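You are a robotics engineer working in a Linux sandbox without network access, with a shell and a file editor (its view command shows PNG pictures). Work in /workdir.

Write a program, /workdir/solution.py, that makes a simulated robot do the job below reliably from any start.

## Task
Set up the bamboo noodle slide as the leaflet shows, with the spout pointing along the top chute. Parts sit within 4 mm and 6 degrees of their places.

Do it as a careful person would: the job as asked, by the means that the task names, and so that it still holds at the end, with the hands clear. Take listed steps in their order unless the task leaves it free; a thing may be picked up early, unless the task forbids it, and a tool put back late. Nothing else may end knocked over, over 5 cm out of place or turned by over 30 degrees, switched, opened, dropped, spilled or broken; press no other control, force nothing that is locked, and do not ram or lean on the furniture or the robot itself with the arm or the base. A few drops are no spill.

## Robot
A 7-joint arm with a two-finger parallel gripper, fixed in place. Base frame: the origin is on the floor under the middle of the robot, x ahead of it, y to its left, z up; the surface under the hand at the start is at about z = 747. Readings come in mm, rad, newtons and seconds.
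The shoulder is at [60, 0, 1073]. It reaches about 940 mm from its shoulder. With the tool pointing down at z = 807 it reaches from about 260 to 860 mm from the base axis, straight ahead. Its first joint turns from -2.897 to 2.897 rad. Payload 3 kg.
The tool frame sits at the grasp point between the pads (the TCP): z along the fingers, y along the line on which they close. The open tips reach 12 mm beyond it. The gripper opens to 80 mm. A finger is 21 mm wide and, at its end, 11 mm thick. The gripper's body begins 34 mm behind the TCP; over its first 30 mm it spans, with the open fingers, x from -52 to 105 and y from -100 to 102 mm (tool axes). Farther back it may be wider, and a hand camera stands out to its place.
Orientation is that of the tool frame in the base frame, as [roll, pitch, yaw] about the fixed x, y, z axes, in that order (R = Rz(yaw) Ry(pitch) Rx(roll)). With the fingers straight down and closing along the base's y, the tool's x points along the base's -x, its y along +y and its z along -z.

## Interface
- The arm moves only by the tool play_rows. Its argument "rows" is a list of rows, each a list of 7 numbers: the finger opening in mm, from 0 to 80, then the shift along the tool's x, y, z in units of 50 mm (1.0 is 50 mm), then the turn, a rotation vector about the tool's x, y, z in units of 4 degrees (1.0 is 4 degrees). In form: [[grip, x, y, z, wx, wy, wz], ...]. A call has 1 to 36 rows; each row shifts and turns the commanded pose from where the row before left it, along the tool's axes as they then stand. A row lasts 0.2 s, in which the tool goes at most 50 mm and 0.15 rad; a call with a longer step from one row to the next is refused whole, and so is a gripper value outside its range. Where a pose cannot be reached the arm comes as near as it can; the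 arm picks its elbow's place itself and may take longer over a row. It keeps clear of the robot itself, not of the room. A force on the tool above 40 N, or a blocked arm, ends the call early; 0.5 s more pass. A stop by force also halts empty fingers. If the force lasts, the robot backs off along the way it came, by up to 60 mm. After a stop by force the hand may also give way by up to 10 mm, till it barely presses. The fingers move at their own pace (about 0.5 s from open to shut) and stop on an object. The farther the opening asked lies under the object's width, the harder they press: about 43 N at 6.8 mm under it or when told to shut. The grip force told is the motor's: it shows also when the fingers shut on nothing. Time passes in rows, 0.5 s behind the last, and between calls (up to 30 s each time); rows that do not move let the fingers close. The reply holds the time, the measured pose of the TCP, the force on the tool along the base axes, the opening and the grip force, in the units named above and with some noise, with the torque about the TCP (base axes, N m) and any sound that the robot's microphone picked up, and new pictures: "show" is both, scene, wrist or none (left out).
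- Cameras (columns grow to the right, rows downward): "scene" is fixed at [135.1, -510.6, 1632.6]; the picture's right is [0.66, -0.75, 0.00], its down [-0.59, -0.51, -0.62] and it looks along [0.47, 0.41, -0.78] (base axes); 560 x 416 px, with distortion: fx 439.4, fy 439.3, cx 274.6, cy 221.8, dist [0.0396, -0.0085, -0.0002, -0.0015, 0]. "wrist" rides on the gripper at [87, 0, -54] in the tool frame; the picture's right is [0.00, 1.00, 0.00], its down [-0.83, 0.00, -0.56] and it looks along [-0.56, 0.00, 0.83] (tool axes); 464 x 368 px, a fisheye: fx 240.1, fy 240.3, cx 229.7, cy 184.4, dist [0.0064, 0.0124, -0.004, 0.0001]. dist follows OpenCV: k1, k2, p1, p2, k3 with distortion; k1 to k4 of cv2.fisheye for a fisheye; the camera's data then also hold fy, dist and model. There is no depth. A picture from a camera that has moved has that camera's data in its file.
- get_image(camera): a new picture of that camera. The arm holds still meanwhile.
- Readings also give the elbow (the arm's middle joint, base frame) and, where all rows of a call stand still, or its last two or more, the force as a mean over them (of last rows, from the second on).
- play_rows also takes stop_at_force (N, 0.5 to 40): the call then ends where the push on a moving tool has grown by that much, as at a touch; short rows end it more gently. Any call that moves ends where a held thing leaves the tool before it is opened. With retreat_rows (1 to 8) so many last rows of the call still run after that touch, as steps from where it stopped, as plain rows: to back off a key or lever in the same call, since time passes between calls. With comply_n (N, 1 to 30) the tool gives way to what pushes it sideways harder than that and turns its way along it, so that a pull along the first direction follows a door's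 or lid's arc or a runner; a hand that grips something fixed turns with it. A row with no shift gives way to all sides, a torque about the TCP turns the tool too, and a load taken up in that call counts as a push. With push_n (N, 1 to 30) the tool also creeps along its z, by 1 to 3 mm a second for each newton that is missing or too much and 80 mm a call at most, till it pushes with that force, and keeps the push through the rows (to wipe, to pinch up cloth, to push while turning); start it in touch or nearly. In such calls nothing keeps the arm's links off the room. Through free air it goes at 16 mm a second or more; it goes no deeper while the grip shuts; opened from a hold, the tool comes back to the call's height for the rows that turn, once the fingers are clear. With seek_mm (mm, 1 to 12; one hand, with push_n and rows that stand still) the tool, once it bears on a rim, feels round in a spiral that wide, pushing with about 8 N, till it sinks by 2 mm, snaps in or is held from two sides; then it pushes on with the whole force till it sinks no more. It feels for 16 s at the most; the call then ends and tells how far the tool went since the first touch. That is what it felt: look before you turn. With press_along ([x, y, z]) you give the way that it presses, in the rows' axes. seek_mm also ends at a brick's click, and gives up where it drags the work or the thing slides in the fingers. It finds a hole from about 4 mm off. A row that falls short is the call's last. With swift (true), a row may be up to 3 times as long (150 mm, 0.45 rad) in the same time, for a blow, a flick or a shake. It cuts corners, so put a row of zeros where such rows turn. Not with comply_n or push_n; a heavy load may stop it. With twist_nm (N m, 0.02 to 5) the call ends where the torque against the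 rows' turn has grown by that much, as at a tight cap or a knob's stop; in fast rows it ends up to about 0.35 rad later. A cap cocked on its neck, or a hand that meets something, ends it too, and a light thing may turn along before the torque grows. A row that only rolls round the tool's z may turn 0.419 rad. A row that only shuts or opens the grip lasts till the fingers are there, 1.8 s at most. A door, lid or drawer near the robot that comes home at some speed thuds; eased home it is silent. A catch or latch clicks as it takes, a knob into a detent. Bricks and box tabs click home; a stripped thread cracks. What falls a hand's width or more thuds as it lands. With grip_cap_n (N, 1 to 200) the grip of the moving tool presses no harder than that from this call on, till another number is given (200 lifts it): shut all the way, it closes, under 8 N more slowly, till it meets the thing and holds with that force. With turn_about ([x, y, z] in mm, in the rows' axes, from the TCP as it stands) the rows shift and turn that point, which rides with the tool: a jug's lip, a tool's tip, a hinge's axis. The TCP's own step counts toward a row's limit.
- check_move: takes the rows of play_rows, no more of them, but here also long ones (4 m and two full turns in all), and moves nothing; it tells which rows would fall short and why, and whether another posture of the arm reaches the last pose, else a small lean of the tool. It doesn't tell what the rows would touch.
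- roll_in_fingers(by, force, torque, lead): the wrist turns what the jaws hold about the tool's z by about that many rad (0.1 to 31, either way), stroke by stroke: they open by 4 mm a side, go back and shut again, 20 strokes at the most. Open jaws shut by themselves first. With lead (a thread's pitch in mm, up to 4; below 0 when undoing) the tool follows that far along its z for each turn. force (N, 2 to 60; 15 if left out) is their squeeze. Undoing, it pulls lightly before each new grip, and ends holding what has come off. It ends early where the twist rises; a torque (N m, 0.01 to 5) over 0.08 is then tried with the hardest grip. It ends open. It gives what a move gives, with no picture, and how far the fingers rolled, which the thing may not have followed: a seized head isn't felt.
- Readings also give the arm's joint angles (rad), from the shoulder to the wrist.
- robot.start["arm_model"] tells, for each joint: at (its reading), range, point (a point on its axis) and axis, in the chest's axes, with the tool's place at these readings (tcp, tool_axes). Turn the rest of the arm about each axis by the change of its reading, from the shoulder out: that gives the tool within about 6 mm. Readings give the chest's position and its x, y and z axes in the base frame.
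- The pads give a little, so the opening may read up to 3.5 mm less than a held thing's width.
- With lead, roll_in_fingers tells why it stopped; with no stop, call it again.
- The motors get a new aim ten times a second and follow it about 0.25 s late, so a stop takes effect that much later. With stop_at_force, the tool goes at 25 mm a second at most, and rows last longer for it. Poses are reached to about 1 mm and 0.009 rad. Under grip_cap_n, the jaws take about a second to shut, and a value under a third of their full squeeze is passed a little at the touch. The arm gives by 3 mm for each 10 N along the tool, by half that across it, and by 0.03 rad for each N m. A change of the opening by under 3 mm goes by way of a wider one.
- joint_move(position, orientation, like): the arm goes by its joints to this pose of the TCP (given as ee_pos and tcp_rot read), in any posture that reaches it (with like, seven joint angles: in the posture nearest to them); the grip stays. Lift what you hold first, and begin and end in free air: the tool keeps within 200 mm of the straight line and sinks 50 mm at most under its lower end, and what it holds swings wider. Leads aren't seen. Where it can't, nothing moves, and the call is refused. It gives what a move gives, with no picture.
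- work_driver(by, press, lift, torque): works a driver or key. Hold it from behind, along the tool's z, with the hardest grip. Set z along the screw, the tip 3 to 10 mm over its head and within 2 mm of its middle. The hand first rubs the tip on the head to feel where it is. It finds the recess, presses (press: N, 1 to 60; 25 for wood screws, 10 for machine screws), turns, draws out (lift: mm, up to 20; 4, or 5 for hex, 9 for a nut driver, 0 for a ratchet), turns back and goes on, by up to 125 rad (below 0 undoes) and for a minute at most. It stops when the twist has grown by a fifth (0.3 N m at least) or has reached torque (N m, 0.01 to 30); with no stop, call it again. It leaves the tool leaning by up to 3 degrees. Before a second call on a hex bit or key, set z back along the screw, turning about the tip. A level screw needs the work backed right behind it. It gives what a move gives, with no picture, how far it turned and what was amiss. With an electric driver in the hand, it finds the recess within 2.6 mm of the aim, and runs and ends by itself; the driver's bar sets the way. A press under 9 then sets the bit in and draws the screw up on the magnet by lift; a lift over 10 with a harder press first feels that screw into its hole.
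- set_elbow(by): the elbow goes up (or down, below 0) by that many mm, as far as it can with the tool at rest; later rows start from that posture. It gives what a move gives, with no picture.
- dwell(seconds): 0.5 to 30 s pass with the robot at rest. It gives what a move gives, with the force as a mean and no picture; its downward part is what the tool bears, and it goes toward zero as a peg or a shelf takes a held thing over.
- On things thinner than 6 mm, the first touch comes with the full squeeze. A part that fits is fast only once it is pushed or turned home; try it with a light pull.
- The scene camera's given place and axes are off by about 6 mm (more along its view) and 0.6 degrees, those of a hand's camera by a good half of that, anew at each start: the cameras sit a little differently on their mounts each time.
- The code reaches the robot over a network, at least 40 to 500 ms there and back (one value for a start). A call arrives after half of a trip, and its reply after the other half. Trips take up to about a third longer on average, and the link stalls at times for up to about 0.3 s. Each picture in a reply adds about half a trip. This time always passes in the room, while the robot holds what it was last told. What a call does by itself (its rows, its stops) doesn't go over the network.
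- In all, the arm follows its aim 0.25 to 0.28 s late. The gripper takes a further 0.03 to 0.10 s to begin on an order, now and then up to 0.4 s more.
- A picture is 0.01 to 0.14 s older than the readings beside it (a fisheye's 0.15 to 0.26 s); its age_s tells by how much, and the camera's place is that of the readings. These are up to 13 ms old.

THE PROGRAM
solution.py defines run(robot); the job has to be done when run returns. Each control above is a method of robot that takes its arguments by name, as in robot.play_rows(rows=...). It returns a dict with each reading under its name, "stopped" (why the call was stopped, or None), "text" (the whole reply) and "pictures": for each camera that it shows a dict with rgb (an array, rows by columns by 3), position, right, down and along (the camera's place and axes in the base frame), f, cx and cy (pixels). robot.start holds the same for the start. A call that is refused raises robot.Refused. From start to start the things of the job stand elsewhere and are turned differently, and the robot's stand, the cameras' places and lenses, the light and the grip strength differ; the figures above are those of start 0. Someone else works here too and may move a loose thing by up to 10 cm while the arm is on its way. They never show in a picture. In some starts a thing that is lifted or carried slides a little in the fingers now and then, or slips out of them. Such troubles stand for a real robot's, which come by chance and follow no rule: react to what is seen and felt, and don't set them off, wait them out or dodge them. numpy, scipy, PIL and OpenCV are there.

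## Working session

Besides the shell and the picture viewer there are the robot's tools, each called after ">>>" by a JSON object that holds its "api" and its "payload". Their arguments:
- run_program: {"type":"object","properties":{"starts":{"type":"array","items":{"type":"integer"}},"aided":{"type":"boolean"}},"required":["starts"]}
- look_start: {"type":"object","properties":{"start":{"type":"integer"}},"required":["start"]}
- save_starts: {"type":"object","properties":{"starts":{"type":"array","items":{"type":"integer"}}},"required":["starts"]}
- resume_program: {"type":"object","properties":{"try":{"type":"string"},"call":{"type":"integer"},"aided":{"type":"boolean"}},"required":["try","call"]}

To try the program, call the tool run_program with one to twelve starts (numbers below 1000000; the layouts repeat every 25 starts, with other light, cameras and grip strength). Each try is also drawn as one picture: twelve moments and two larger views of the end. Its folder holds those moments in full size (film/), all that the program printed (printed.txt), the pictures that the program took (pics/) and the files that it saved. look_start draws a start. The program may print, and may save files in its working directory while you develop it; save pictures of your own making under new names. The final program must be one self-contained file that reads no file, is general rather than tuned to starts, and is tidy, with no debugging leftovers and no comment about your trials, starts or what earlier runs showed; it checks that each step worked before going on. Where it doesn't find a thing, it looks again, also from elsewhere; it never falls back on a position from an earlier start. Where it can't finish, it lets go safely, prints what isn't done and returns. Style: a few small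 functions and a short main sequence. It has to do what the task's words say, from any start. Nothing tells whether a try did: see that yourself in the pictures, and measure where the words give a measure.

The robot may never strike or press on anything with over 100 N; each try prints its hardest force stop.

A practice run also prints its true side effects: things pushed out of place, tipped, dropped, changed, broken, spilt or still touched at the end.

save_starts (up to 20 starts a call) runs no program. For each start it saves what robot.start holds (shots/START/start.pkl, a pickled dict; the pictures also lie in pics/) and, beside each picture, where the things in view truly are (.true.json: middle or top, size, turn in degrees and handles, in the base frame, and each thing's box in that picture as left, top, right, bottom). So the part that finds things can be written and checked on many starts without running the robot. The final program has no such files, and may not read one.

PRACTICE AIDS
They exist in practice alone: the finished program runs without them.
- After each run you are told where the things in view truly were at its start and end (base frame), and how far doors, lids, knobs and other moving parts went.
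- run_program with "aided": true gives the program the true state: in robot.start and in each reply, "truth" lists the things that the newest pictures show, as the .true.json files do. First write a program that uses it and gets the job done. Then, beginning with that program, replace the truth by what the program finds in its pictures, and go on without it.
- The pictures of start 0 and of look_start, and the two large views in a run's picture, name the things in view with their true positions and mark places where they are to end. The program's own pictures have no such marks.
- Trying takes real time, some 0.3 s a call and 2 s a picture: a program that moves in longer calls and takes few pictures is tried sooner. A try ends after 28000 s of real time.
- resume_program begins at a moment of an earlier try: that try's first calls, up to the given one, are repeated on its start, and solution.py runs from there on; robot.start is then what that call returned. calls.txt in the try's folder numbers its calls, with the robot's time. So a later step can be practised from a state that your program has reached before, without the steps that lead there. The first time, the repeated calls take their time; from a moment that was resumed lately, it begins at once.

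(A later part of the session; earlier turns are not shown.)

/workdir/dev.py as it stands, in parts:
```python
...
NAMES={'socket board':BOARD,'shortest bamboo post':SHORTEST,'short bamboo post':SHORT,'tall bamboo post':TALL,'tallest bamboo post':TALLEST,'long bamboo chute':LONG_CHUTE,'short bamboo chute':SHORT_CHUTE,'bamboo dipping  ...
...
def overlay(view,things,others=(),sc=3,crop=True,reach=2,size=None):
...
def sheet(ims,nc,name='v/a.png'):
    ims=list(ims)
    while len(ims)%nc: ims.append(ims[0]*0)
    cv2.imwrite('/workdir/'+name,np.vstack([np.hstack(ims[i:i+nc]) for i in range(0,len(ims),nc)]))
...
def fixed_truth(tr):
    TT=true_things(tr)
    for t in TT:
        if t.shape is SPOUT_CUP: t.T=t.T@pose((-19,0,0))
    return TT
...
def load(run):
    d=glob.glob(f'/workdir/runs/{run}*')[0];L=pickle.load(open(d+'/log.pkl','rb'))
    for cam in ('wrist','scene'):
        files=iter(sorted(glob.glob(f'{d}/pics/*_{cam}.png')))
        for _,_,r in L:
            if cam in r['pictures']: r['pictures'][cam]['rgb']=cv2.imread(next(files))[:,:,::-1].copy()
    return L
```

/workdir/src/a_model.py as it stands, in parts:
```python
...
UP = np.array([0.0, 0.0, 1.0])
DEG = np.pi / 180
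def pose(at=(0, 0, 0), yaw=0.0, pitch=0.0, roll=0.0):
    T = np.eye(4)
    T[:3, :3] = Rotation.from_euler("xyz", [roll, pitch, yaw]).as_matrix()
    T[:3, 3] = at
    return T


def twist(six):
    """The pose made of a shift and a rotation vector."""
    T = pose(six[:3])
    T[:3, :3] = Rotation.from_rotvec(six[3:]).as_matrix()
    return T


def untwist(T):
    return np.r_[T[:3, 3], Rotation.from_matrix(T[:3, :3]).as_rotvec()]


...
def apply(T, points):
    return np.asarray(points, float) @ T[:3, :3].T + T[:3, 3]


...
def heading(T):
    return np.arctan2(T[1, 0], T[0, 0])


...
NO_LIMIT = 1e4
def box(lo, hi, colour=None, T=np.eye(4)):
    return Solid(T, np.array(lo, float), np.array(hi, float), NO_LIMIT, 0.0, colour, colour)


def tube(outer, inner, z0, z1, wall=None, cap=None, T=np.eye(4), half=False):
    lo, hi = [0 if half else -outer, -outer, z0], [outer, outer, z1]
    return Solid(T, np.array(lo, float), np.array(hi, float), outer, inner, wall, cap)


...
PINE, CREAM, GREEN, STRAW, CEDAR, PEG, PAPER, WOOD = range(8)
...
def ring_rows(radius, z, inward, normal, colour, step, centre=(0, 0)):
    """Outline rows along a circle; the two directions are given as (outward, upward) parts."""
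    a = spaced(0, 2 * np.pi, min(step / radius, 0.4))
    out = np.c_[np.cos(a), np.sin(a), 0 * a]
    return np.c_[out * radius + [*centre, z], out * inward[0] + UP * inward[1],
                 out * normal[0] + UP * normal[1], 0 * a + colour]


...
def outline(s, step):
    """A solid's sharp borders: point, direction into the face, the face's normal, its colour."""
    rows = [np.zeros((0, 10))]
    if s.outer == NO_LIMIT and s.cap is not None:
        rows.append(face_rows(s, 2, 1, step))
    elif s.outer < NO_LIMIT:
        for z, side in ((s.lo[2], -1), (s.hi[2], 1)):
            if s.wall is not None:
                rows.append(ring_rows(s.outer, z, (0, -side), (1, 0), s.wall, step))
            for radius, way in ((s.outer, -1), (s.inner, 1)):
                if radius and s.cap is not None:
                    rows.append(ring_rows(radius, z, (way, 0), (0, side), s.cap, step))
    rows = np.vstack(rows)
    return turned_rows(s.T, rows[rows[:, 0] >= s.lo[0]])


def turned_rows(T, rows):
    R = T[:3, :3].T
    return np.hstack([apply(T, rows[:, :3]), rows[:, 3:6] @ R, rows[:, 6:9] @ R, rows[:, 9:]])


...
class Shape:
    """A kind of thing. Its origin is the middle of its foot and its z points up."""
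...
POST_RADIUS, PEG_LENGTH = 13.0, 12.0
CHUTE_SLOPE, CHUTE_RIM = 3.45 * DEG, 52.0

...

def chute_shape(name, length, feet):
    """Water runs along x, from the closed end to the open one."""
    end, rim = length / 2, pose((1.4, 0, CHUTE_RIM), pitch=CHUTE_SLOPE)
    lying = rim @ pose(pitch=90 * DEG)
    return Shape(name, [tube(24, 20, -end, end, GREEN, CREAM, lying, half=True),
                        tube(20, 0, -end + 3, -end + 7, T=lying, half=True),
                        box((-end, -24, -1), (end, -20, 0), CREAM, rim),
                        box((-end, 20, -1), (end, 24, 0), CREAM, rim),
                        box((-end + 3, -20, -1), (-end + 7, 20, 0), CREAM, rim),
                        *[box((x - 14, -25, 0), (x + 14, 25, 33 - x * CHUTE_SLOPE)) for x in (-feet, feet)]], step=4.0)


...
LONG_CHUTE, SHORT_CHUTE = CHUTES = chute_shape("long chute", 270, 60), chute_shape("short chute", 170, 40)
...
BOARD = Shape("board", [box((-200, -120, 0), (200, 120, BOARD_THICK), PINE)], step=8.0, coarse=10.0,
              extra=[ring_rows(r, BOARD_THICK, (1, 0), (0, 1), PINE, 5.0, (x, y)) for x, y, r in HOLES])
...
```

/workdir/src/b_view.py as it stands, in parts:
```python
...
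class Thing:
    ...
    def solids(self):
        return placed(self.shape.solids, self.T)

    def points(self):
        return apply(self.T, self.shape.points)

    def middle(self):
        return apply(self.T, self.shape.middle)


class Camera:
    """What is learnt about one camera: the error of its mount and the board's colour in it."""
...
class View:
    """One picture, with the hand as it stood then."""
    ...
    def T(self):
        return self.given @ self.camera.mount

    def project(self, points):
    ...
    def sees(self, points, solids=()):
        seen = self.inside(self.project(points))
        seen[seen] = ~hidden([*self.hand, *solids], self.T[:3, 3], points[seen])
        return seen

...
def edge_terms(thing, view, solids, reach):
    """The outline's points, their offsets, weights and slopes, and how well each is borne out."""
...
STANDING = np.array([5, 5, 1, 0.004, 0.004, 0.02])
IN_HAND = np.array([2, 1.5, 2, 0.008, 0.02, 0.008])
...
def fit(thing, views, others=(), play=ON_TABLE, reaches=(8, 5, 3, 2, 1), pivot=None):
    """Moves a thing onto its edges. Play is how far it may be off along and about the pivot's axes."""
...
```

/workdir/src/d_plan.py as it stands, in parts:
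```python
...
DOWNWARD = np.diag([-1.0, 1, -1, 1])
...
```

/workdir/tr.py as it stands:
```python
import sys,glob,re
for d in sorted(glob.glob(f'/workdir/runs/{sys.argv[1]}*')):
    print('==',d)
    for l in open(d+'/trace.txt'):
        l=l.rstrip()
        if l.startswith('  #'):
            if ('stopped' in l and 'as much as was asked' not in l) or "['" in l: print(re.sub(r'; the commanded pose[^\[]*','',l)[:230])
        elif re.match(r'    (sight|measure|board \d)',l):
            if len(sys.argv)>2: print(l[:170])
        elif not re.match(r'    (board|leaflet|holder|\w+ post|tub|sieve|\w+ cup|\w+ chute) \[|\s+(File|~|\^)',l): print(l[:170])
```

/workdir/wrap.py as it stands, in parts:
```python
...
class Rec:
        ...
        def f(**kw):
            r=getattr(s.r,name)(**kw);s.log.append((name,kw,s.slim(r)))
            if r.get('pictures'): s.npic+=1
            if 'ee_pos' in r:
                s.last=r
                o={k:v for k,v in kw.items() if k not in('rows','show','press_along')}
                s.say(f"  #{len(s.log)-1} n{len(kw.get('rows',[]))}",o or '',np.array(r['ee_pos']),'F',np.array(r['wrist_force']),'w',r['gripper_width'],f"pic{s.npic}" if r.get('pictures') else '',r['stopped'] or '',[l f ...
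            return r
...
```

>>> {"api": "run_program", "payload": {"starts": [0], "aided": true}}

```text
start 0: the program ran to its end; ended at 1060 s after 347 calls; force stops 0; side effects: none; picture: runs/017_start0/film.png
truly, at the start (base frame, mm): socket board middle [591.0, 0.0, 760.0], turned -90.0 degrees; shortest bamboo post middle [861.0, 4.0, 782.0], turned -39.0 degrees; shortest bamboo post middle [776.0, -233.0, 782.0], turned -169.0 degrees; short bamboo post middle [759.0, 0.0, 809.0], turned -90.0 degrees; short bamboo post middle [760.0, -168.0, 809.0], turned -90.0 degrees; tall bamboo post middle [758.0, 168.0, 832.0], turned -90.0 degrees; tall bamboo post middle [759.0, -56.0, 832.0], turned -90.0 degrees; tallest bamboo post middle [759.0, 56.0, 857.0], turned -90.0 degrees; long bamboo chute middle [581.0, 264.0, 777.0], turned 2.0 degrees; short bamboo chute middle [608.0, 343.0, 776.0], turned -180.0 degrees; long bamboo chute middle [660.0, 414.0, 777.0], turned 179.0 degrees; bamboo dipping cup middle [768.0, -383.0, 774.0], turned -85.0 degrees; bamboo dipping cup middle [620.0, -421.0, 774.0], turned 9.0 degrees; bamboo spout cup middle [498.0, -430.0, 786.0], turned -83.0 degrees; small cedar tub middle [521.0, -293.0, 772.0], turned -114.0 degrees; woven noodle sieve middle [678.0, -278.0, 768.0], turned -93.0 degrees
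truly, at the end (base frame, mm): socket board middle [591.0, 0.0, 760.0], turned -90.0 degrees; shortest bamboo post middle [521.0, -100.0, 790.0], turned 132.0 degrees; shortest bamboo post middle [522.0, 20.0, 790.0], turned -77.0 degrees; short bamboo post middle [655.0, -145.0, 813.0], turned 123.0 degrees; short bamboo post middle [576.0, -145.0, 813.0], turned -69.0 degrees; tall bamboo post middle [666.0, 60.0, 836.0], turned -91.0 degrees; tall bamboo post middle [666.0, -59.0, 836.0], turned -100.0 degrees; tallest bamboo post middle [667.0, 170.0, 861.0], turned -63.0 degrees; long bamboo chute middle [521.0, -87.0, 830.0], turned -90.0 degrees; short bamboo chute middle [608.0, 344.0, 776.0], turned 180.0 degrees; long bamboo chute middle [660.0, 414.0, 777.0], turned 179.0 degrees; bamboo dipping cup middle [594.0, 19.0, 782.0], turned 13.0 degrees; bamboo dipping cup middle [595.0, -60.0, 782.0], turned 20.0 degrees; bamboo spout cup middle [498.0, -430.0, 786.0], turned -83.0 degrees; small cedar tub middle [536.0, 124.0, 780.0], turned -157.0 degrees; woven noodle sieve middle [537.0, 125.0, 798.0], turned -56.0 degrees
<run_path>.Defeat: not found: long chute
cpu 160
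```

```bash
cd /workdir && python tr.py 017
```

```text
== /workdir/runs/017_start0
SURVEY mount [ 3.  -0.6  1.1  0.4  0.1  0.2] [-0.1 -0.3] est-true [ 1.   0.4 -0. ] tilt 0.0/0 yaw -0.2
CARRY #18 tub [293 -69   0] to [-125  -55    8] gap 29 pick [-6.  0.] place [ 2. -0.] cost 0.0
  #25 n15  [571.1  -4.5 885.7] F [ 0.5  0.7 -0.4] w 0.1  stopped in row 11: the held thing left the tool
MISHAP stopped in row 11: the held thing left the tool; the commanded pose is now the measured one (last fit 0.92/170)
FIND tub found [131 -22  27] est-true [1.4 0.  0.6] tilt 0.4/0
CARRY #32 tub [131 -22  27] to [-125  -55    8] gap 30 pick [-2.  0.] place [ 2. -0.] cost 0.0
    insert True [1.2 0.7 1.2]
CARRY #49 sieve [278  86   0] to [-125  -55   30] gap 22 pick [-3.  0.] place [ 3. -0.] cost 0.0
    insert True [ 1.1 -0.6  0.1]
CARRY #62 dipping cup [383 177   0] to [-20   3   8] gap 20 pick [-4. 12.] place [68. 12.] cost 0.6
    insert True [0.3 0.2 1.2]
CARRY #75 dipping cup [420  30   0] to [60  3  8] gap 24 pick [-6.  0.] place [-24.  -0.] cost 0.0
    insert True [0.3 0.3 1.3]
CARRY #90 shortest post [233 185   0] to [-20 -70   8] gap 9 pick [-23.   0.] place [48. -0.] cost 0.0
    insert True [ 1.4  1.1 -0.2]
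CARRY #105 tallest post [-56 168   4] to [360  80   0] gap 30 pick [-5.  0.] place [-2. -0.] cost 0.0
    insert True [-0.9 -0.8  0. ]
CARRY #118 shortest post [ -4 271   0] to [100 -70   8] gap 16 pick [180. -12.] place [  1. -12.] cost 3.6
    insert True [0.4 1.  1. ]
CARRY #134 short post [168 169   4] to [145 -15   8] gap 27 pick [-28.   0.] place [-6. -0.] cost 0.0
    insert True [1.1 0.8 0.4]
CARRY #148 short post [  1 168   4] to [145  65   8] gap 16 pick [140. -24.] place [ 12. -24.] cost 2.5
    insert True [-0.2  0.5  1.2]
CARRY #161 tall post [ 56 168   4] to [60 75  8] gap 30 pick [4. 0.] place [-5. -0.] cost 0.0
    insert True [0.6 0.6 0.5]
CARRY #174 tall post [-168  167    4] to [-60  75   8] gap 19 pick [-2.  0.] place [15. -0.] cost 0.0
    insert True [ 1.  -0.9 -0.3]
CARRY #190 tallest post [361  81   0] to [-170   75    8] gap 30 pick [-2. -0.] place [ 5. -0.] cost 0.0
    insert True [0.3 0.9 0.8]
CARRY #204 long chute [-264  -12    0] to [ 40 -70  66] gap 10 pick [-23.  -0.] place [94. -0.] cost 0.0
    insert False [ 1.  -0.5 12.3]
    insert False [ 0.6 -1.6 12.3]
    insert False [ 0.5 -0.5 12.3]
    insert False [ 1.1 -0.3 12.1]
    insert False [ 0.9 -1.  12.2]
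    insert False [ 0.8 -0.6 12. ]
    insert False [ 0.7  0.5 11.7]
    insert False [ 0.8 -0.5 12.1]
MISHAP the long chute doesn't go in (last fit 0.81/54)
    insert True [0.4 0.9 0.4]
FIND long chute found [-262 -112    5] est-true [-87.2  -2.6   5.2] tilt 0.4/0 yaw -0.3
CARRY #277 long chute [-262 -112    5] to [ 40 -70  66] gap 17 pick [-27.   0.] place [94. -0.] cost 0.0
    insert True [-0.4 -0.6 -1.7]
MISHAP the long chute isn't where it was (last fit 0.17/282)
FIND long chute found [ 21 -57  41] est-true [  4.7 -66.8  -5.8] tilt 17.6/19 yaw -177.8
CARRY #297 long chute [ 21 -57  41] to [ 40 -70  66] gap 6 pick [-85.  -5.] place [97. -0.] cost 5.0
    insert True [-0.8  1.1 -4.5]
CARRY #310 long chute [150 -71  66] to [ 40 -70  66] gap 27 pick [108.   0.] place [97. -0.] cost 5.0
MISHAP the long chute isn't where it was (last fit 0.26/168)
FIND long chute lost [262 -74  66] est-true [  -3.5 -174.6   13.1] tilt 0.0/3 yaw 178.9
FIND long chute lost [262 -74  66] est-true [  -3.5 -174.6   13.1] tilt 0.0/3 yaw 178.9
FIND long chute lost [262 -74  66] est-true [  -3.5 -174.6   13.1] tilt 0.0/3 yaw 178.9
Traceback (most recent call last):
<run_path>.Mishap: the long chute isn't where it was

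During handling of the above exception, another exception occurred:

Traceback (most recent call last):
<run_path>.Defeat: not found: long chute
```

```bash
cd /workdir && sed -n '/CARRY #204/,/insert False/p' runs/017*/trace.txt | cut -c1-200; python - <<'E'
import pickle
L=pickle.load(open('runs/017_start0/log.pkl','rb'))
for k in (215,216,217,218,219):
    print(k,L[k][2]['ee_pos'],[t for t in L[k][2]['truth'] if 'long' in t['name'] and t['centre'][2]>790])
E
```

```text
CARRY #204 long chute [-264  -12    0] to [ 40 -70  66] gap 10 pick [-23.  -0.] place [94. -0.] cost 0.0
  #205 n10  [ 579.3  266.  1000.3] F [-0.4 -0.3 -0.8] w 69.7   
  #206 n7  [581.3 263.2 848.7] F [-0.1  0.1 -0.1] w 69.7 pic107  
    sight 0.73/254 est-true [13.6  1.1  0.1] tilt 0.0/0 yaw -0.3
  #207 n3  [594.4 262.1 822.2] F [ 0.3 -0.2  0. ] w 69.7 pic108  
    sight 0.72/238 est-true [15.   1.4  0.1] tilt 0.0/0 yaw -0.3
  #208 n9 {'stop_at_force': 8} [596.8 265.6 796.4] F [ 0.1 -0.1  0.5] w 69.7 pic109  
    sight 1.02/205 est-true [12.   1.3  0.1] tilt 0.0/0 yaw -0.3
  #209 n2 {'stop_at_force': 8} [592.1 265.4 796.4] F [0.5 0.7 0. ] w 69.7   
  #210 n1  [592.1 265.3 796.4] F [-0.6  0.9  0.2] w 46.1   
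  #211 n4  [592.4 266.7 827.8] F [-0.3 -0.2 -0.8] w 46.1   
  #212 n21  [ 523.2  -40.  1025.1] F [-0.3 -0.9 -0.9] w 46.2   
  #213 n2  [ 523.3  -39.8 1025.3] F [-0.1 -0.2 -2. ] w 46.2 pic110  
    measure 0.92/178 d [-0.2 -0.7 -3.2  0.3 -0.9  0. ] est-true [ 1.  11.5  0.2] tilt 0.8/1 yaw -0.2
  #214 n9  [521.8 -38.5 890.1] F [ 0.   0.  -0.4] w 46.2 pic111  
    measure 0.94/174 d [ 0.   0.1  0.1  0.1 -0.1  0.1] est-true [ 0.4 11.6 -0.2] tilt 0.2/0 yaw -0.2
    board 0.89/54 [-0.  0.  0.  0.  0.  0.] est-true [1.5 1.  0. ] tilt 0.0/0 yaw 0.0
  #215 n3  [522.4 -39.3 883.8] F [ 0.1 -0.4 -1. ] w 46.2 pic112  
    measure 0.96/175 d [-0.  -0.2 -0.3  0.1  0.1 -0.1] est-true [ 1.3 11.8 -0.2] tilt 0.5/0 yaw 0.2
    board 0.87/56 [-0.  0.  0.  0.  0.  0.] est-true [1.5 1.  0. ] tilt 0.0/0 yaw 0.0
  #216 n3  [521.2 -40.  880.4] F [-0.8  0.1 -1.3] w 46.2 pic113  
    measure 0.97/177 d [0.  0.1 0.2 0.1 0.  0.1] est-true [ 1.  12.1  0.2] tilt 0.2/1 yaw 0.2
    board 0.88/57 [-0.  0.  0.  0.  0.  0.] est-true [1.5 1.  0. ] tilt 0.0/0 yaw 0.0
  #217 n13 {'stop_at_force': 5, 'comply_n': 1.5} [521.8 -40.  871.5] F [-0.2 -0.1  0.5] w 46.2  stopped in row 7: the force on the tool changed by as much as was asked; the commanded pose now lies on 
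  #218 n12 {'push_n': 7, 'comply_n': 1.5} [522.8 -40.  871.5] F [-0.1 -0.4  7.1] w 46.2   
    insert False [ 1.  -0.5 12.3]
215 [522.4, -39.3, 883.8] [{'name': 'long bamboo chute', 'centre': [522.0, -50.0, 868.0], 'size': [270.0, 50.0, 60.0], 'yaw': 90.0, 'tilt': 0, 'foot_top_z': [837.0, 898.0]}]
216 [521.2, -40.0, 880.4] [{'name': 'long bamboo chute', 'centre': [521.0, -51.0, 864.0], 'size': [270.0, 50.0, 60.0], 'yaw': 90.0, 'tilt': 1, 'foot_top_z': [833.0, 895.0]}]
217 [521.8, -40.0, 871.5] [{'name': 'long bamboo chute', 'centre': [522.0, -51.0, 855.0], 'size': [270.0, 50.0, 60.0], 'yaw': 90.0, 'tilt': 1, 'foot_top_z': [825.0, 886.0]}]
218 [522.8, -40.0, 871.5] [{'name': 'long bamboo chute', 'centre': [523.0, -51.0, 855.0], 'size': [270.0, 50.0, 60.0], 'yaw': 90.0, 'tilt': 1, 'foot_top_z': [825.0, 885.0]}]
219 [521.5, -40.3, 888.2] [{'name': 'long bamboo chute', 'centre': [521.0, -51.0, 872.0], 'size': [270.0, 50.0, 60.0], 'yaw': 90.0, 'tilt': 1, 'foot_top_z': [841.0, 902.0]}]
```

```bash
cd /workdir && cat > t11.py <<'E'
from dev import *
L=load('017');cam=Camera();cam.mount=twist(np.array([3.,-.6,1.1,.4/57,.1/57,.2/57]));cam.tint=np.array([-.11,-.27],'f')
ims=[]
for k in (206,208,213,216):
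    r=L[k][2]
    v=View(r,'wrist',cam);TT=fixed_truth(r['truth'])
    p=min([t for t in TT if t.shape is LONG_CHUTE],key=lambda t:norm(t.middle()-v.tool[:3,3]))
    o=[t for t in TT if t is not p]
    ims.append(overlay(v,[p],o,sc=2,crop=False,reach=2))
sheet(ims,2)
E
python t11.py
```

```text
(no output)
```

View /workdir/v/a.png

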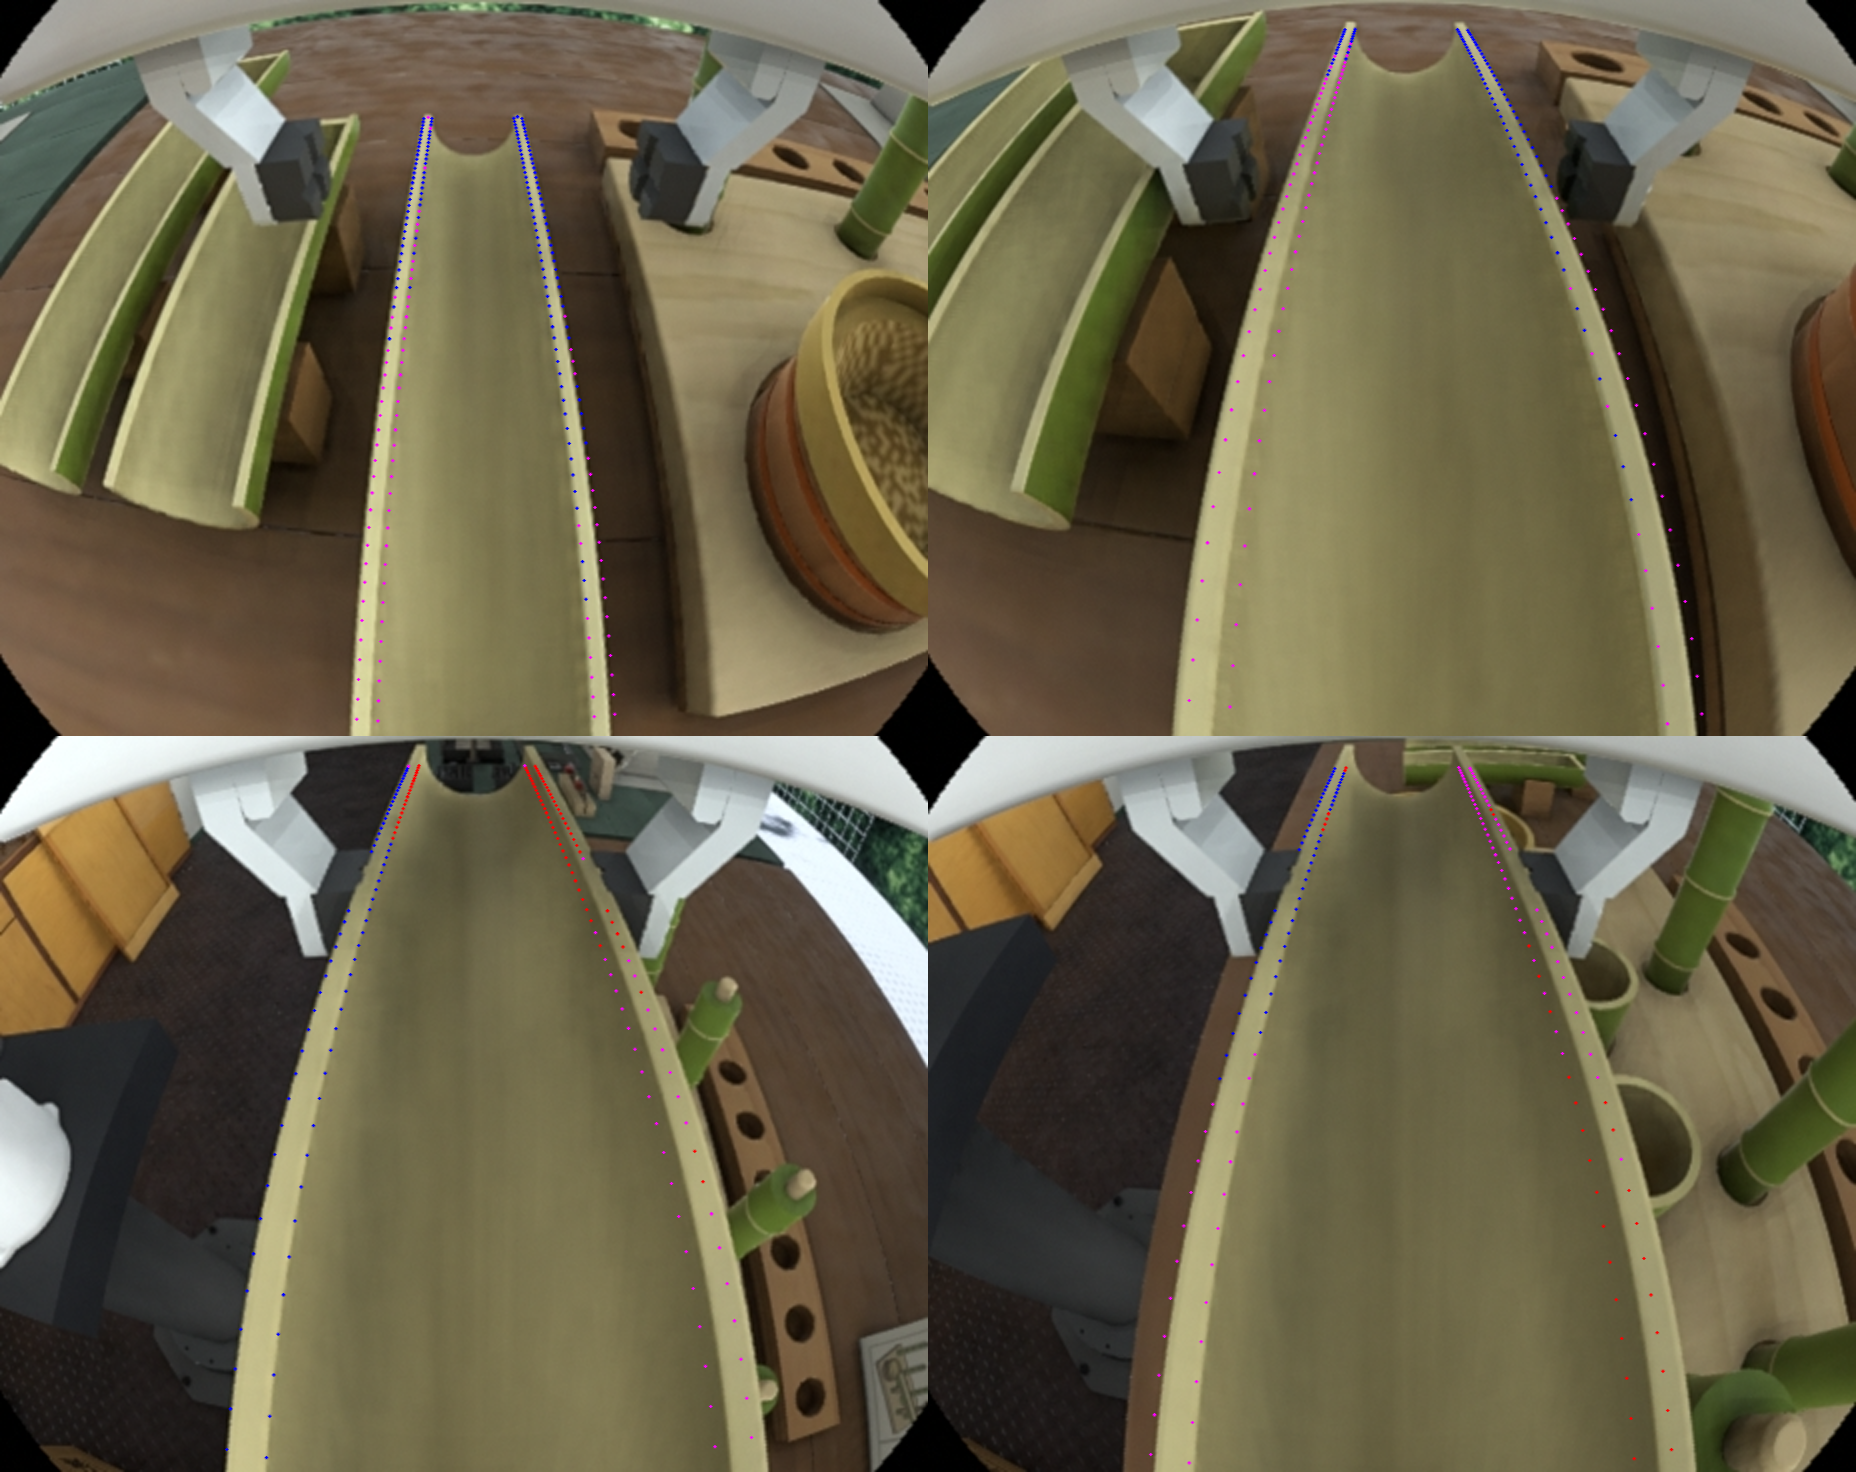

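```bash
cd /workdir && cat > t11.py <<'E'
from dev import *
L=load('017');cam=Camera();cam.mount=twist(np.array([3.,-.6,1.1,.4/57,.1/57,.2/57]));cam.tint=np.array([-.11,-.27],'f')
c=[]
for k,(_,_,r) in enumerate(L):
    if 'wrist' not in r['pictures'] or k==0: continue
    v=View(r,'wrist',cam);TT=fixed_truth(r['truth'])
    for p,t in zip(TT,r['truth']):
        if p.shape in CHUTES and t['tilt']==0 and p.T[2,3]<749:
            for e in (-1,1):
                q=apply(p.T,[(e*p.shape.points[:,0].max(),y,z-e*7) for y,z in((-24,52),(24,52),(0,30))])
                if v.sees(q,[s for o in TT if o is not p for s in o.solids()]).all(): c.append((norm(q.mean(0)-v.T[:3,3]),k,e,p,v,TT,q))
ims=[]
for e in (-1,1):
    cc=sorted([x for x in c if x[2]==e],key=lambda x:x[0]);sel=[]
    for x in cc:
        if all(norm(x[4].T[:3,3]-y[4].T[:3,3])>40 or norm(x[6]-y[6])>40 for y in sel): sel.append(x)
    for d,k,e,p,v,TT,q in sel[:5]:
        o=[t for t in TT if t is not p];f=fit(p,[v],o,np.array([1,3,2,.01,.01,.02]),(3,2,1)).thing
        im=overlay(v,[f],o,sc=5,crop=False)[::-1,::-1];u=v.project(q);m=(u.mean(0)*5).astype(int);h=int(norm(u[0]-u[1])*5*.9)+10
        im=np.pad(im,((600,600),(600,600),(0,0)))[m[1]+600-h:m[1]+600+h,m[0]+600-h:m[0]+600+h][::-1,::-1];ims.append(cv2.resize(im,(380,380),interpolation=cv2.INTER_AREA));print(k,e,round(d))
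sheet(ims,5)
E
python t11.py
```

```text
281 -1 58
279 -1 117
177 -1 252
271 -1 287
343 -1 292
262 1 121
178 1 196
279 1 196
280 1 218
207 1 226
```

View /workdir/v/a.png

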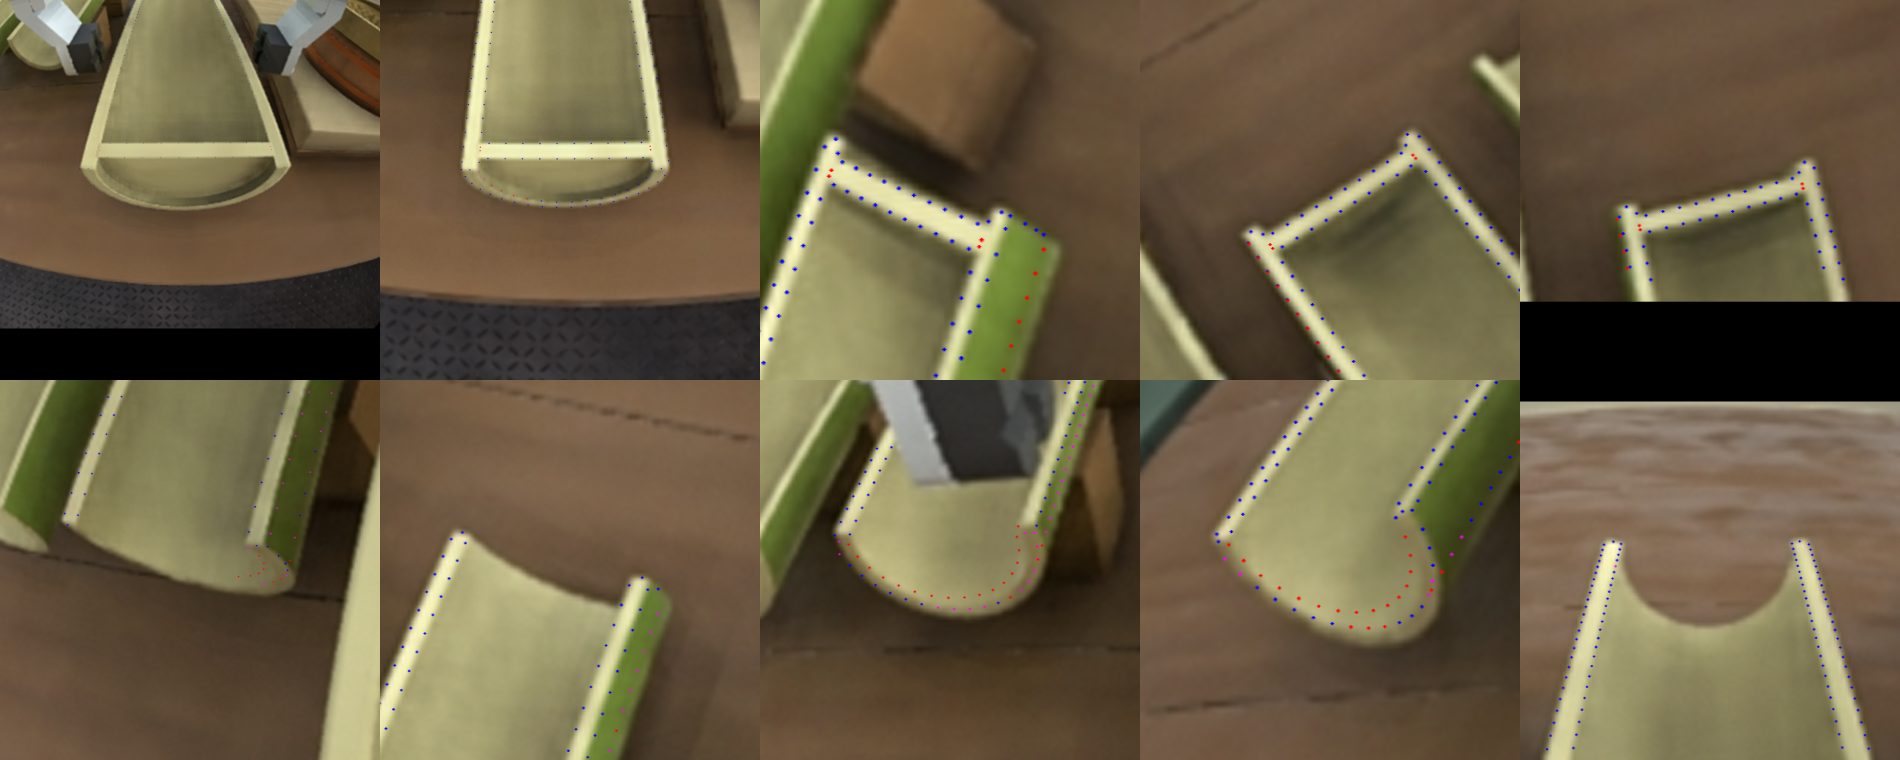

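```bash
cd /workdir && python - <<'E'
p='src/a_model.py';s=open(p).read()
s=s.replace('''def tube(outer, inner, z0, z1, wall=None, cap=None, T=np.eye(4), half=False):
    lo, hi = [0 if half else -outer, -outer, z0], [outer, outer, z1]''','''def tube(outer, inner, z0, z1, wall=None, cap=None, T=np.eye(4), cut=NO_LIMIT):
    lo, hi = [-min(cut, outer), -outer, z0], [outer, outer, z1]''')
a=s.index('def chute_shape');b=s.index('TUB = ')
s=s[:a]+'''def chute_shape(name, length, feet, cut=4):
    """Water runs along x, from the closed end to the open one."""
    end, rim = length / 2, pose((1.4, 0, CHUTE_RIM), pitch=CHUTE_SLOPE)
    axis = rim @ pose(-UP * cut, pitch=90 * DEG)
    arcs = np.vstack([ring_rows(20, end, (0, -1), (-1, 0), CREAM, 3), ring_rows(24, end, (-1, 0), (0, 1), CREAM, 3)])
    solids = [tube(24, 20, -end, end, GREEN, T=axis, cut=cut), tube(20, 0, -end + 3, -end + 7, T=axis, cut=cut),
              box((-end, -23.7, -1), (end, -19.7, 0), CREAM, rim), box((-end, 19.7, -1), (end, 23.7, 0), CREAM, rim),
              box((-end + 3, -20, -1), (-end + 7, 20, 0), CREAM, rim)]
    solids += [box((x - 14, -25, 0), (x + 14, 25, 30 - x * CHUTE_SLOPE)) for x in (-feet, feet)]
    return Shape(name, solids, step=4.0, extra=[turned_rows(axis, arcs[arcs[:, 0] > 0])])


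'''+s[b:]
open(p,'w').write(s)
E
python t11.py >/dev/null; cat > t12.py <<'E'
from dev import *
L=load('017');cam=Camera();cam.mount=twist(np.array([3.,-.6,1.1,.4/57,.1/57,.2/57]));cam.tint=np.array([-.11,-.27],'f')
for k in list(range(2,19))+[177,178,206,207,208,262,271,279,280,281,343]:
    r=L[k][2]
    if 'wrist' not in r['pictures']: continue
    v=View(r,'wrist',cam);TT=fixed_truth(r['truth'])
    for p,t in zip(TT,r['truth']):
        if p.shape in CHUTES and t['tilt']==0 and p.T[2,3]<749 and norm(p.middle()-v.T[:3,3])<380:
            o=[t for t in TT if t is not p];f=fit(p,[v],o,np.array([10,10,1.5,.004,.004,.05]),(4,3,2,1))
            rows,off,w,fo,b=edge_terms(f.thing,v,[s for x in o for s in x.solids()],1);x=apply(inv(f.thing.T),rows[:,:3])[:,0];e=p.shape.points[:,0].max()-10
            print(k,p.shape.name,f"{f.support:.2f}/{f.count}",untwist(inv(p.T)@f.thing.T)*[1,1,1,57,57,57],[(int(m.sum()),round(float(b[m].mean()),2)) if m.any() else 0 for m in (x<-e,x>e)])
E
python t12.py
```

```text
4 long chute 0.37/385 [ 0.32  0.78  2.67 -0.09 -0.   -0.23] [(35, 0.8), (34, 0.91)]
4 short chute 0.29/298 [-1.35 -0.06  2.76  0.   -0.01  0.13] [(36, 0.83), (34, 0.86)]
4 long chute 0.41/385 [-1.29  0.55  2.81 -0.08 -0.02 -0.14] [(35, 0.84), (34, 0.84)]
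6 long chute 0.30/293 [ 1.47  0.78  2.29 -0.01 -0.02 -0.22] [(25, 0.85), (38, 0.87)]
6 short chute 0.40/256 [-3.08  0.13  3.07 -0.05 -0.05  0.14] [(35, 0.86), (31, 0.87)]
6 long chute 0.45/385 [-2.97  0.55  2.56 -0.14 -0.   -0.11] [(36, 0.82), (33, 0.88)]
8 long chute 0.34/212 [ 0.    1.13  2.29 -0.11 -0.06 -0.09] [0, (33, 0.88)]
8 short chute 0.40/96 [-1.83 -0.29  1.43  0.02  0.03  0.46] [(35, 0.83), 0]
8 long chute 0.36/173 [-1.   -0.1   2.43 -0.03  0.08 -0.03] [(34, 0.85), 0]
18 long chute 0.00/0 [0. 0. 0. 0. 0. 0.] [0, 0]
18 short chute 0.00/0 [0. 0. 0. 0. 0. 0.] [0, 0]
18 long chute 0.00/0 [0. 0. 0. 0. 0. 0.] [0, 0]
177 long chute 1.00/147 [ 0.44  0.58  1.47  0.12 -0.07 -0.33] [0, (33, 0.97)]
177 short chute 0.88/108 [-2.06 -0.45  0.93 -0.07  0.02  0.2 ] [(39, 0.89), 0]
177 long chute 0.95/164 [-2.97 -2.66 -0.11 -0.14 -0.01 -0.42] [(40, 0.9), 0]
178 long chute 0.99/135 [ 0.32  0.62  1.06  0.1  -0.06 -0.36] [0, (32, 0.94)]
178 short chute 0.78/66 [-2.18 -1.18  0.03  0.01 -0.    0.08] [(32, 0.93), 0]
178 long chute 0.93/107 [-2.85 -1.41 -0.1  -0.07 -0.    0.2 ] [(40, 0.85), 0]
206 long chute 1.02/258 [-1.21  0.61  2.1   0.01 -0.   -0.26] [0, (31, 1.0)]
206 short chute 0.84/195 [-0.36 -0.09  1.69 -0.1   0.05  0.08] [(15, 0.77), (31, 0.75)]
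206 long chute 0.81/223 [-0.55  0.08  1.44 -0.12 -0.03 -0.07] [0, (26, 0.68)]
207 long chute 1.02/239 [-0.67  0.94  1.8   0.01 -0.05 -0.29] [0, (30, 1.0)]
207 short chute 0.87/165 [-0.74 -0.57  1.45 -0.11  0.04  0.14] [(12, 0.66), (31, 0.83)]
207 long chute 0.92/165 [-1.4  -3.46 -0.12 -0.16 -0.04  0.49] [0, (4, 0.43)]
208 long chute 1.01/219 [-0.93  0.85  1.35 -0.07 -0.08 -0.28] [0, (15, 0.97)]
208 short chute 0.89/115 [-0.87 -1.78  0.39 -0.14 -0.1   0.76] [(2, 0.64), (22, 0.85)]
208 long chute 0.94/60 [ 0.69 -1.83  0.26 -0.01  0.   -0.02] [0, 0]
262 short chute 0.86/158 [-0.75 -0.4   1.1  -0.08 -0.19  0.43] [0, (39, 0.75)]
262 long chute 0.95/200 [-0.85 -2.69 -0.17 -0.12 -0.14  0.62] [0, (15, 0.8)]
271 long chute 0.37/198 [-0.33  0.71  1.85 -0.09 -0.05 -0.18] [0, (33, 0.89)]
271 short chute 0.38/98 [-1.76 -0.16  1.46  0.02  0.03 -0.13] [(35, 0.82), 0]
271 long chute 0.35/175 [-0.83 -0.26  2.33 -0.03  0.07 -0.07] [(34, 0.84), 0]
279 long chute 0.99/312 [-1.61 -0.01  1.77 -0.02  0.04 -0.43] [(32, 0.88), (28, 1.0)]
279 short chute 0.80/212 [-0.53  0.46  1.24 -0.02 -0.05 -0.61] [(35, 0.86), (54, 0.74)]
279 long chute 0.81/154 [-1.11  0.14  1.   -0.08 -0.06 -0.11] [(2, 0.48), (60, 0.74)]
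280 long chute 0.99/311 [-1.33  0.24  1.88 -0.01  0.   -0.43] [(32, 0.89), (27, 1.0)]
280 short chute 0.94/134 [-0.85 -0.14  1.09 -0.06 -0.05 -0.62] [(2, 0.64), (40, 0.95)]
280 long chute 0.81/136 [-1.51 -1.74  0.84 -0.08 -0.08  0.33] [0, (59, 0.76)]
281 long chute 0.99/196 [-1.38  0.19  1.44 -0.09 -0.04 -0.39] [(32, 0.9), (4, 1.0)]
281 short chute 1.00/69 [-0.43 -0.21  1.02 -0.04 -0.03 -0.3 ] [0, (34, 0.97)]
281 long chute 0.81/115 [-1.28 -3.5   0.44 -0.05 -0.09  0.94] [0, (59, 0.75)]
343 short chute 0.46/54 [-2.24  0.25  0.54  0.02  0.01 -0.13] [(36, 0.8), 0]
343 long chute 0.26/191 [-1.5  -0.5   2.04  0.01  0.07 -0.14] [(36, 0.8), 0]
```

```bash
cd /workdir && python - <<'E'
p='src/a_model.py';s=open(p).read()
s=s.replace("box((-end, -23.7, -1), (end, -19.7, 0), CREAM, rim), box((-end, 19.7, -1), (end, 23.7, 0), CREAM, rim)","box((-end, -24, -1), (end, -20, 0), CREAM, rim), box((-end, 20, -1), (end, 24, 0), CREAM, rim)")
s=s.replace("3.45 * DEG, 52.0","3.45 * DEG, 52.5")
s=s.replace('''    rows = np.vstack(rows)
    return turned_rows(s.T, rows[rows[:, 0] >= s.lo[0]])
''','''    return uncut(s, np.vstack(rows))


def uncut(s, rows):
    """Places a solid's rows, but for those in or right beside a part that is cut away."""
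    is_cut = s.outer < NO_LIMIT and s.lo[0] > -s.outer
    return turned_rows(s.T, rows[rows[:, 0] > s.lo[0] + 10] if is_cut else rows)
''')
s=s.replace("    return turned_rows(s.T, rows[rows[:, 0] >= s.lo[0]])\n","    return uncut(s, rows)\n")
open(p,'w').write(s)
E
python t12.py | head -9; cat > t13.py <<'E'
from dev import *
L=load('017');cam=Camera();cam.mount=twist(np.array([3.,-.6,1.1,.4/57,.1/57,.2/57]));cam.tint=np.array([-.11,-.27],'f')
out={}
for k in range(18,204):
    r=L[k][2]
    if 'wrist' not in r['pictures']: continue
    v=View(r,'wrist',cam);TT=fixed_truth(r['truth']);tr=[t for t in r['truth'] if t['name'] in NAMES]
    b=[t for t in TT if t.shape is BOARD]
    if not b: continue
    b=b[0];fb=fit(b,[v],[t for t in TT if t is not b],STANDING,(3,2,1))
    if fb.count<100: continue
    err=fb.thing.T@inv(b.T)
    for p,t in zip(TT,tr):
        loc=apply(inv(v.tool),p.middle())
        if p is not b and t['tilt']==0 and norm(loc[:2])<25 and r['gripper_width']<47 and r['finger_force']>10:
            f=fit(p,[v],[t for t in TT if t is not p],IN_HAND,(4,3,2,1),v.tool)
            R=pose(yaw=heading(v.tool@DOWNWARD))[:3,:3]
            e=(f.thing.T[:3,3]-apply(err,p.T[:3,3]))@R;em=(f.thing.middle()-apply(err,p.middle()))@R
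            out.setdefault(p.shape.name,[]).append(np.r_[e,em,f.support,fb.support])
for n,a in out.items(): print(n,len(a),np.mean(a,0),np.std(a,0)[:3])
E
python t13.py
```

```text
4 long chute 1.00/315 [ 0.29  0.62  1.2   0.03 -0.1  -0.22] [(32, 0.91), (31, 1.0)]
4 short chute 1.00/214 [-1.57 -0.07  1.37 -0.    0.01  0.14] [(32, 0.93), (30, 0.98)]
4 long chute 0.99/315 [-1.45  0.44  1.51 -0.    0.04 -0.18] [(32, 0.92), (31, 0.94)]
6 long chute 1.01/210 [ 1.36  0.59  1.39  0.01  0.06 -0.18] [(23, 0.94), (33, 1.0)]
6 short chute 0.99/212 [-2.9  -0.02  1.41  0.01 -0.12  0.15] [(32, 0.93), (28, 0.96)]
6 long chute 0.44/381 [-2.98  0.38  1.41  0.   -0.06 -0.1 ] [(34, 0.86), (31, 0.94)]
8 long chute 0.37/211 [ 0.39  0.74  0.46 -0.03 -0.01 -0.18] [0, (31, 0.94)]
8 short chute 0.98/85 [-2.   -0.5   0.22  0.    0.    0.2 ] [(32, 0.9), 0]
8 long chute 0.98/142 [-1.84 -0.43  0.61 -0.01  0.02 -0.15] [(32, 0.89), 0]
dipping cup 2 [1.35 0.31 1.33 1.25 0.26 1.33 0.96 1.  ] [0.07 0.03 0.21]
shortest post 3 [ 1.57 -0.3   0.5   1.61 -0.23  0.5   0.57  0.94] [0.88 0.72 0.53]
short post 6 [1.39 0.55 1.02 1.29 0.84 1.02 0.65 0.95] [0.79 0.43 0.38]
tall post 2 [ 0.42 -0.13  0.62  0.38 -0.43  0.62  0.55  0.87] [0.41 0.29 0.3 ]
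tallest post 1 [ 0.23 -0.45  1.07  1.13 -1.05  1.06  0.67  0.94] [0. 0. 0.]
```

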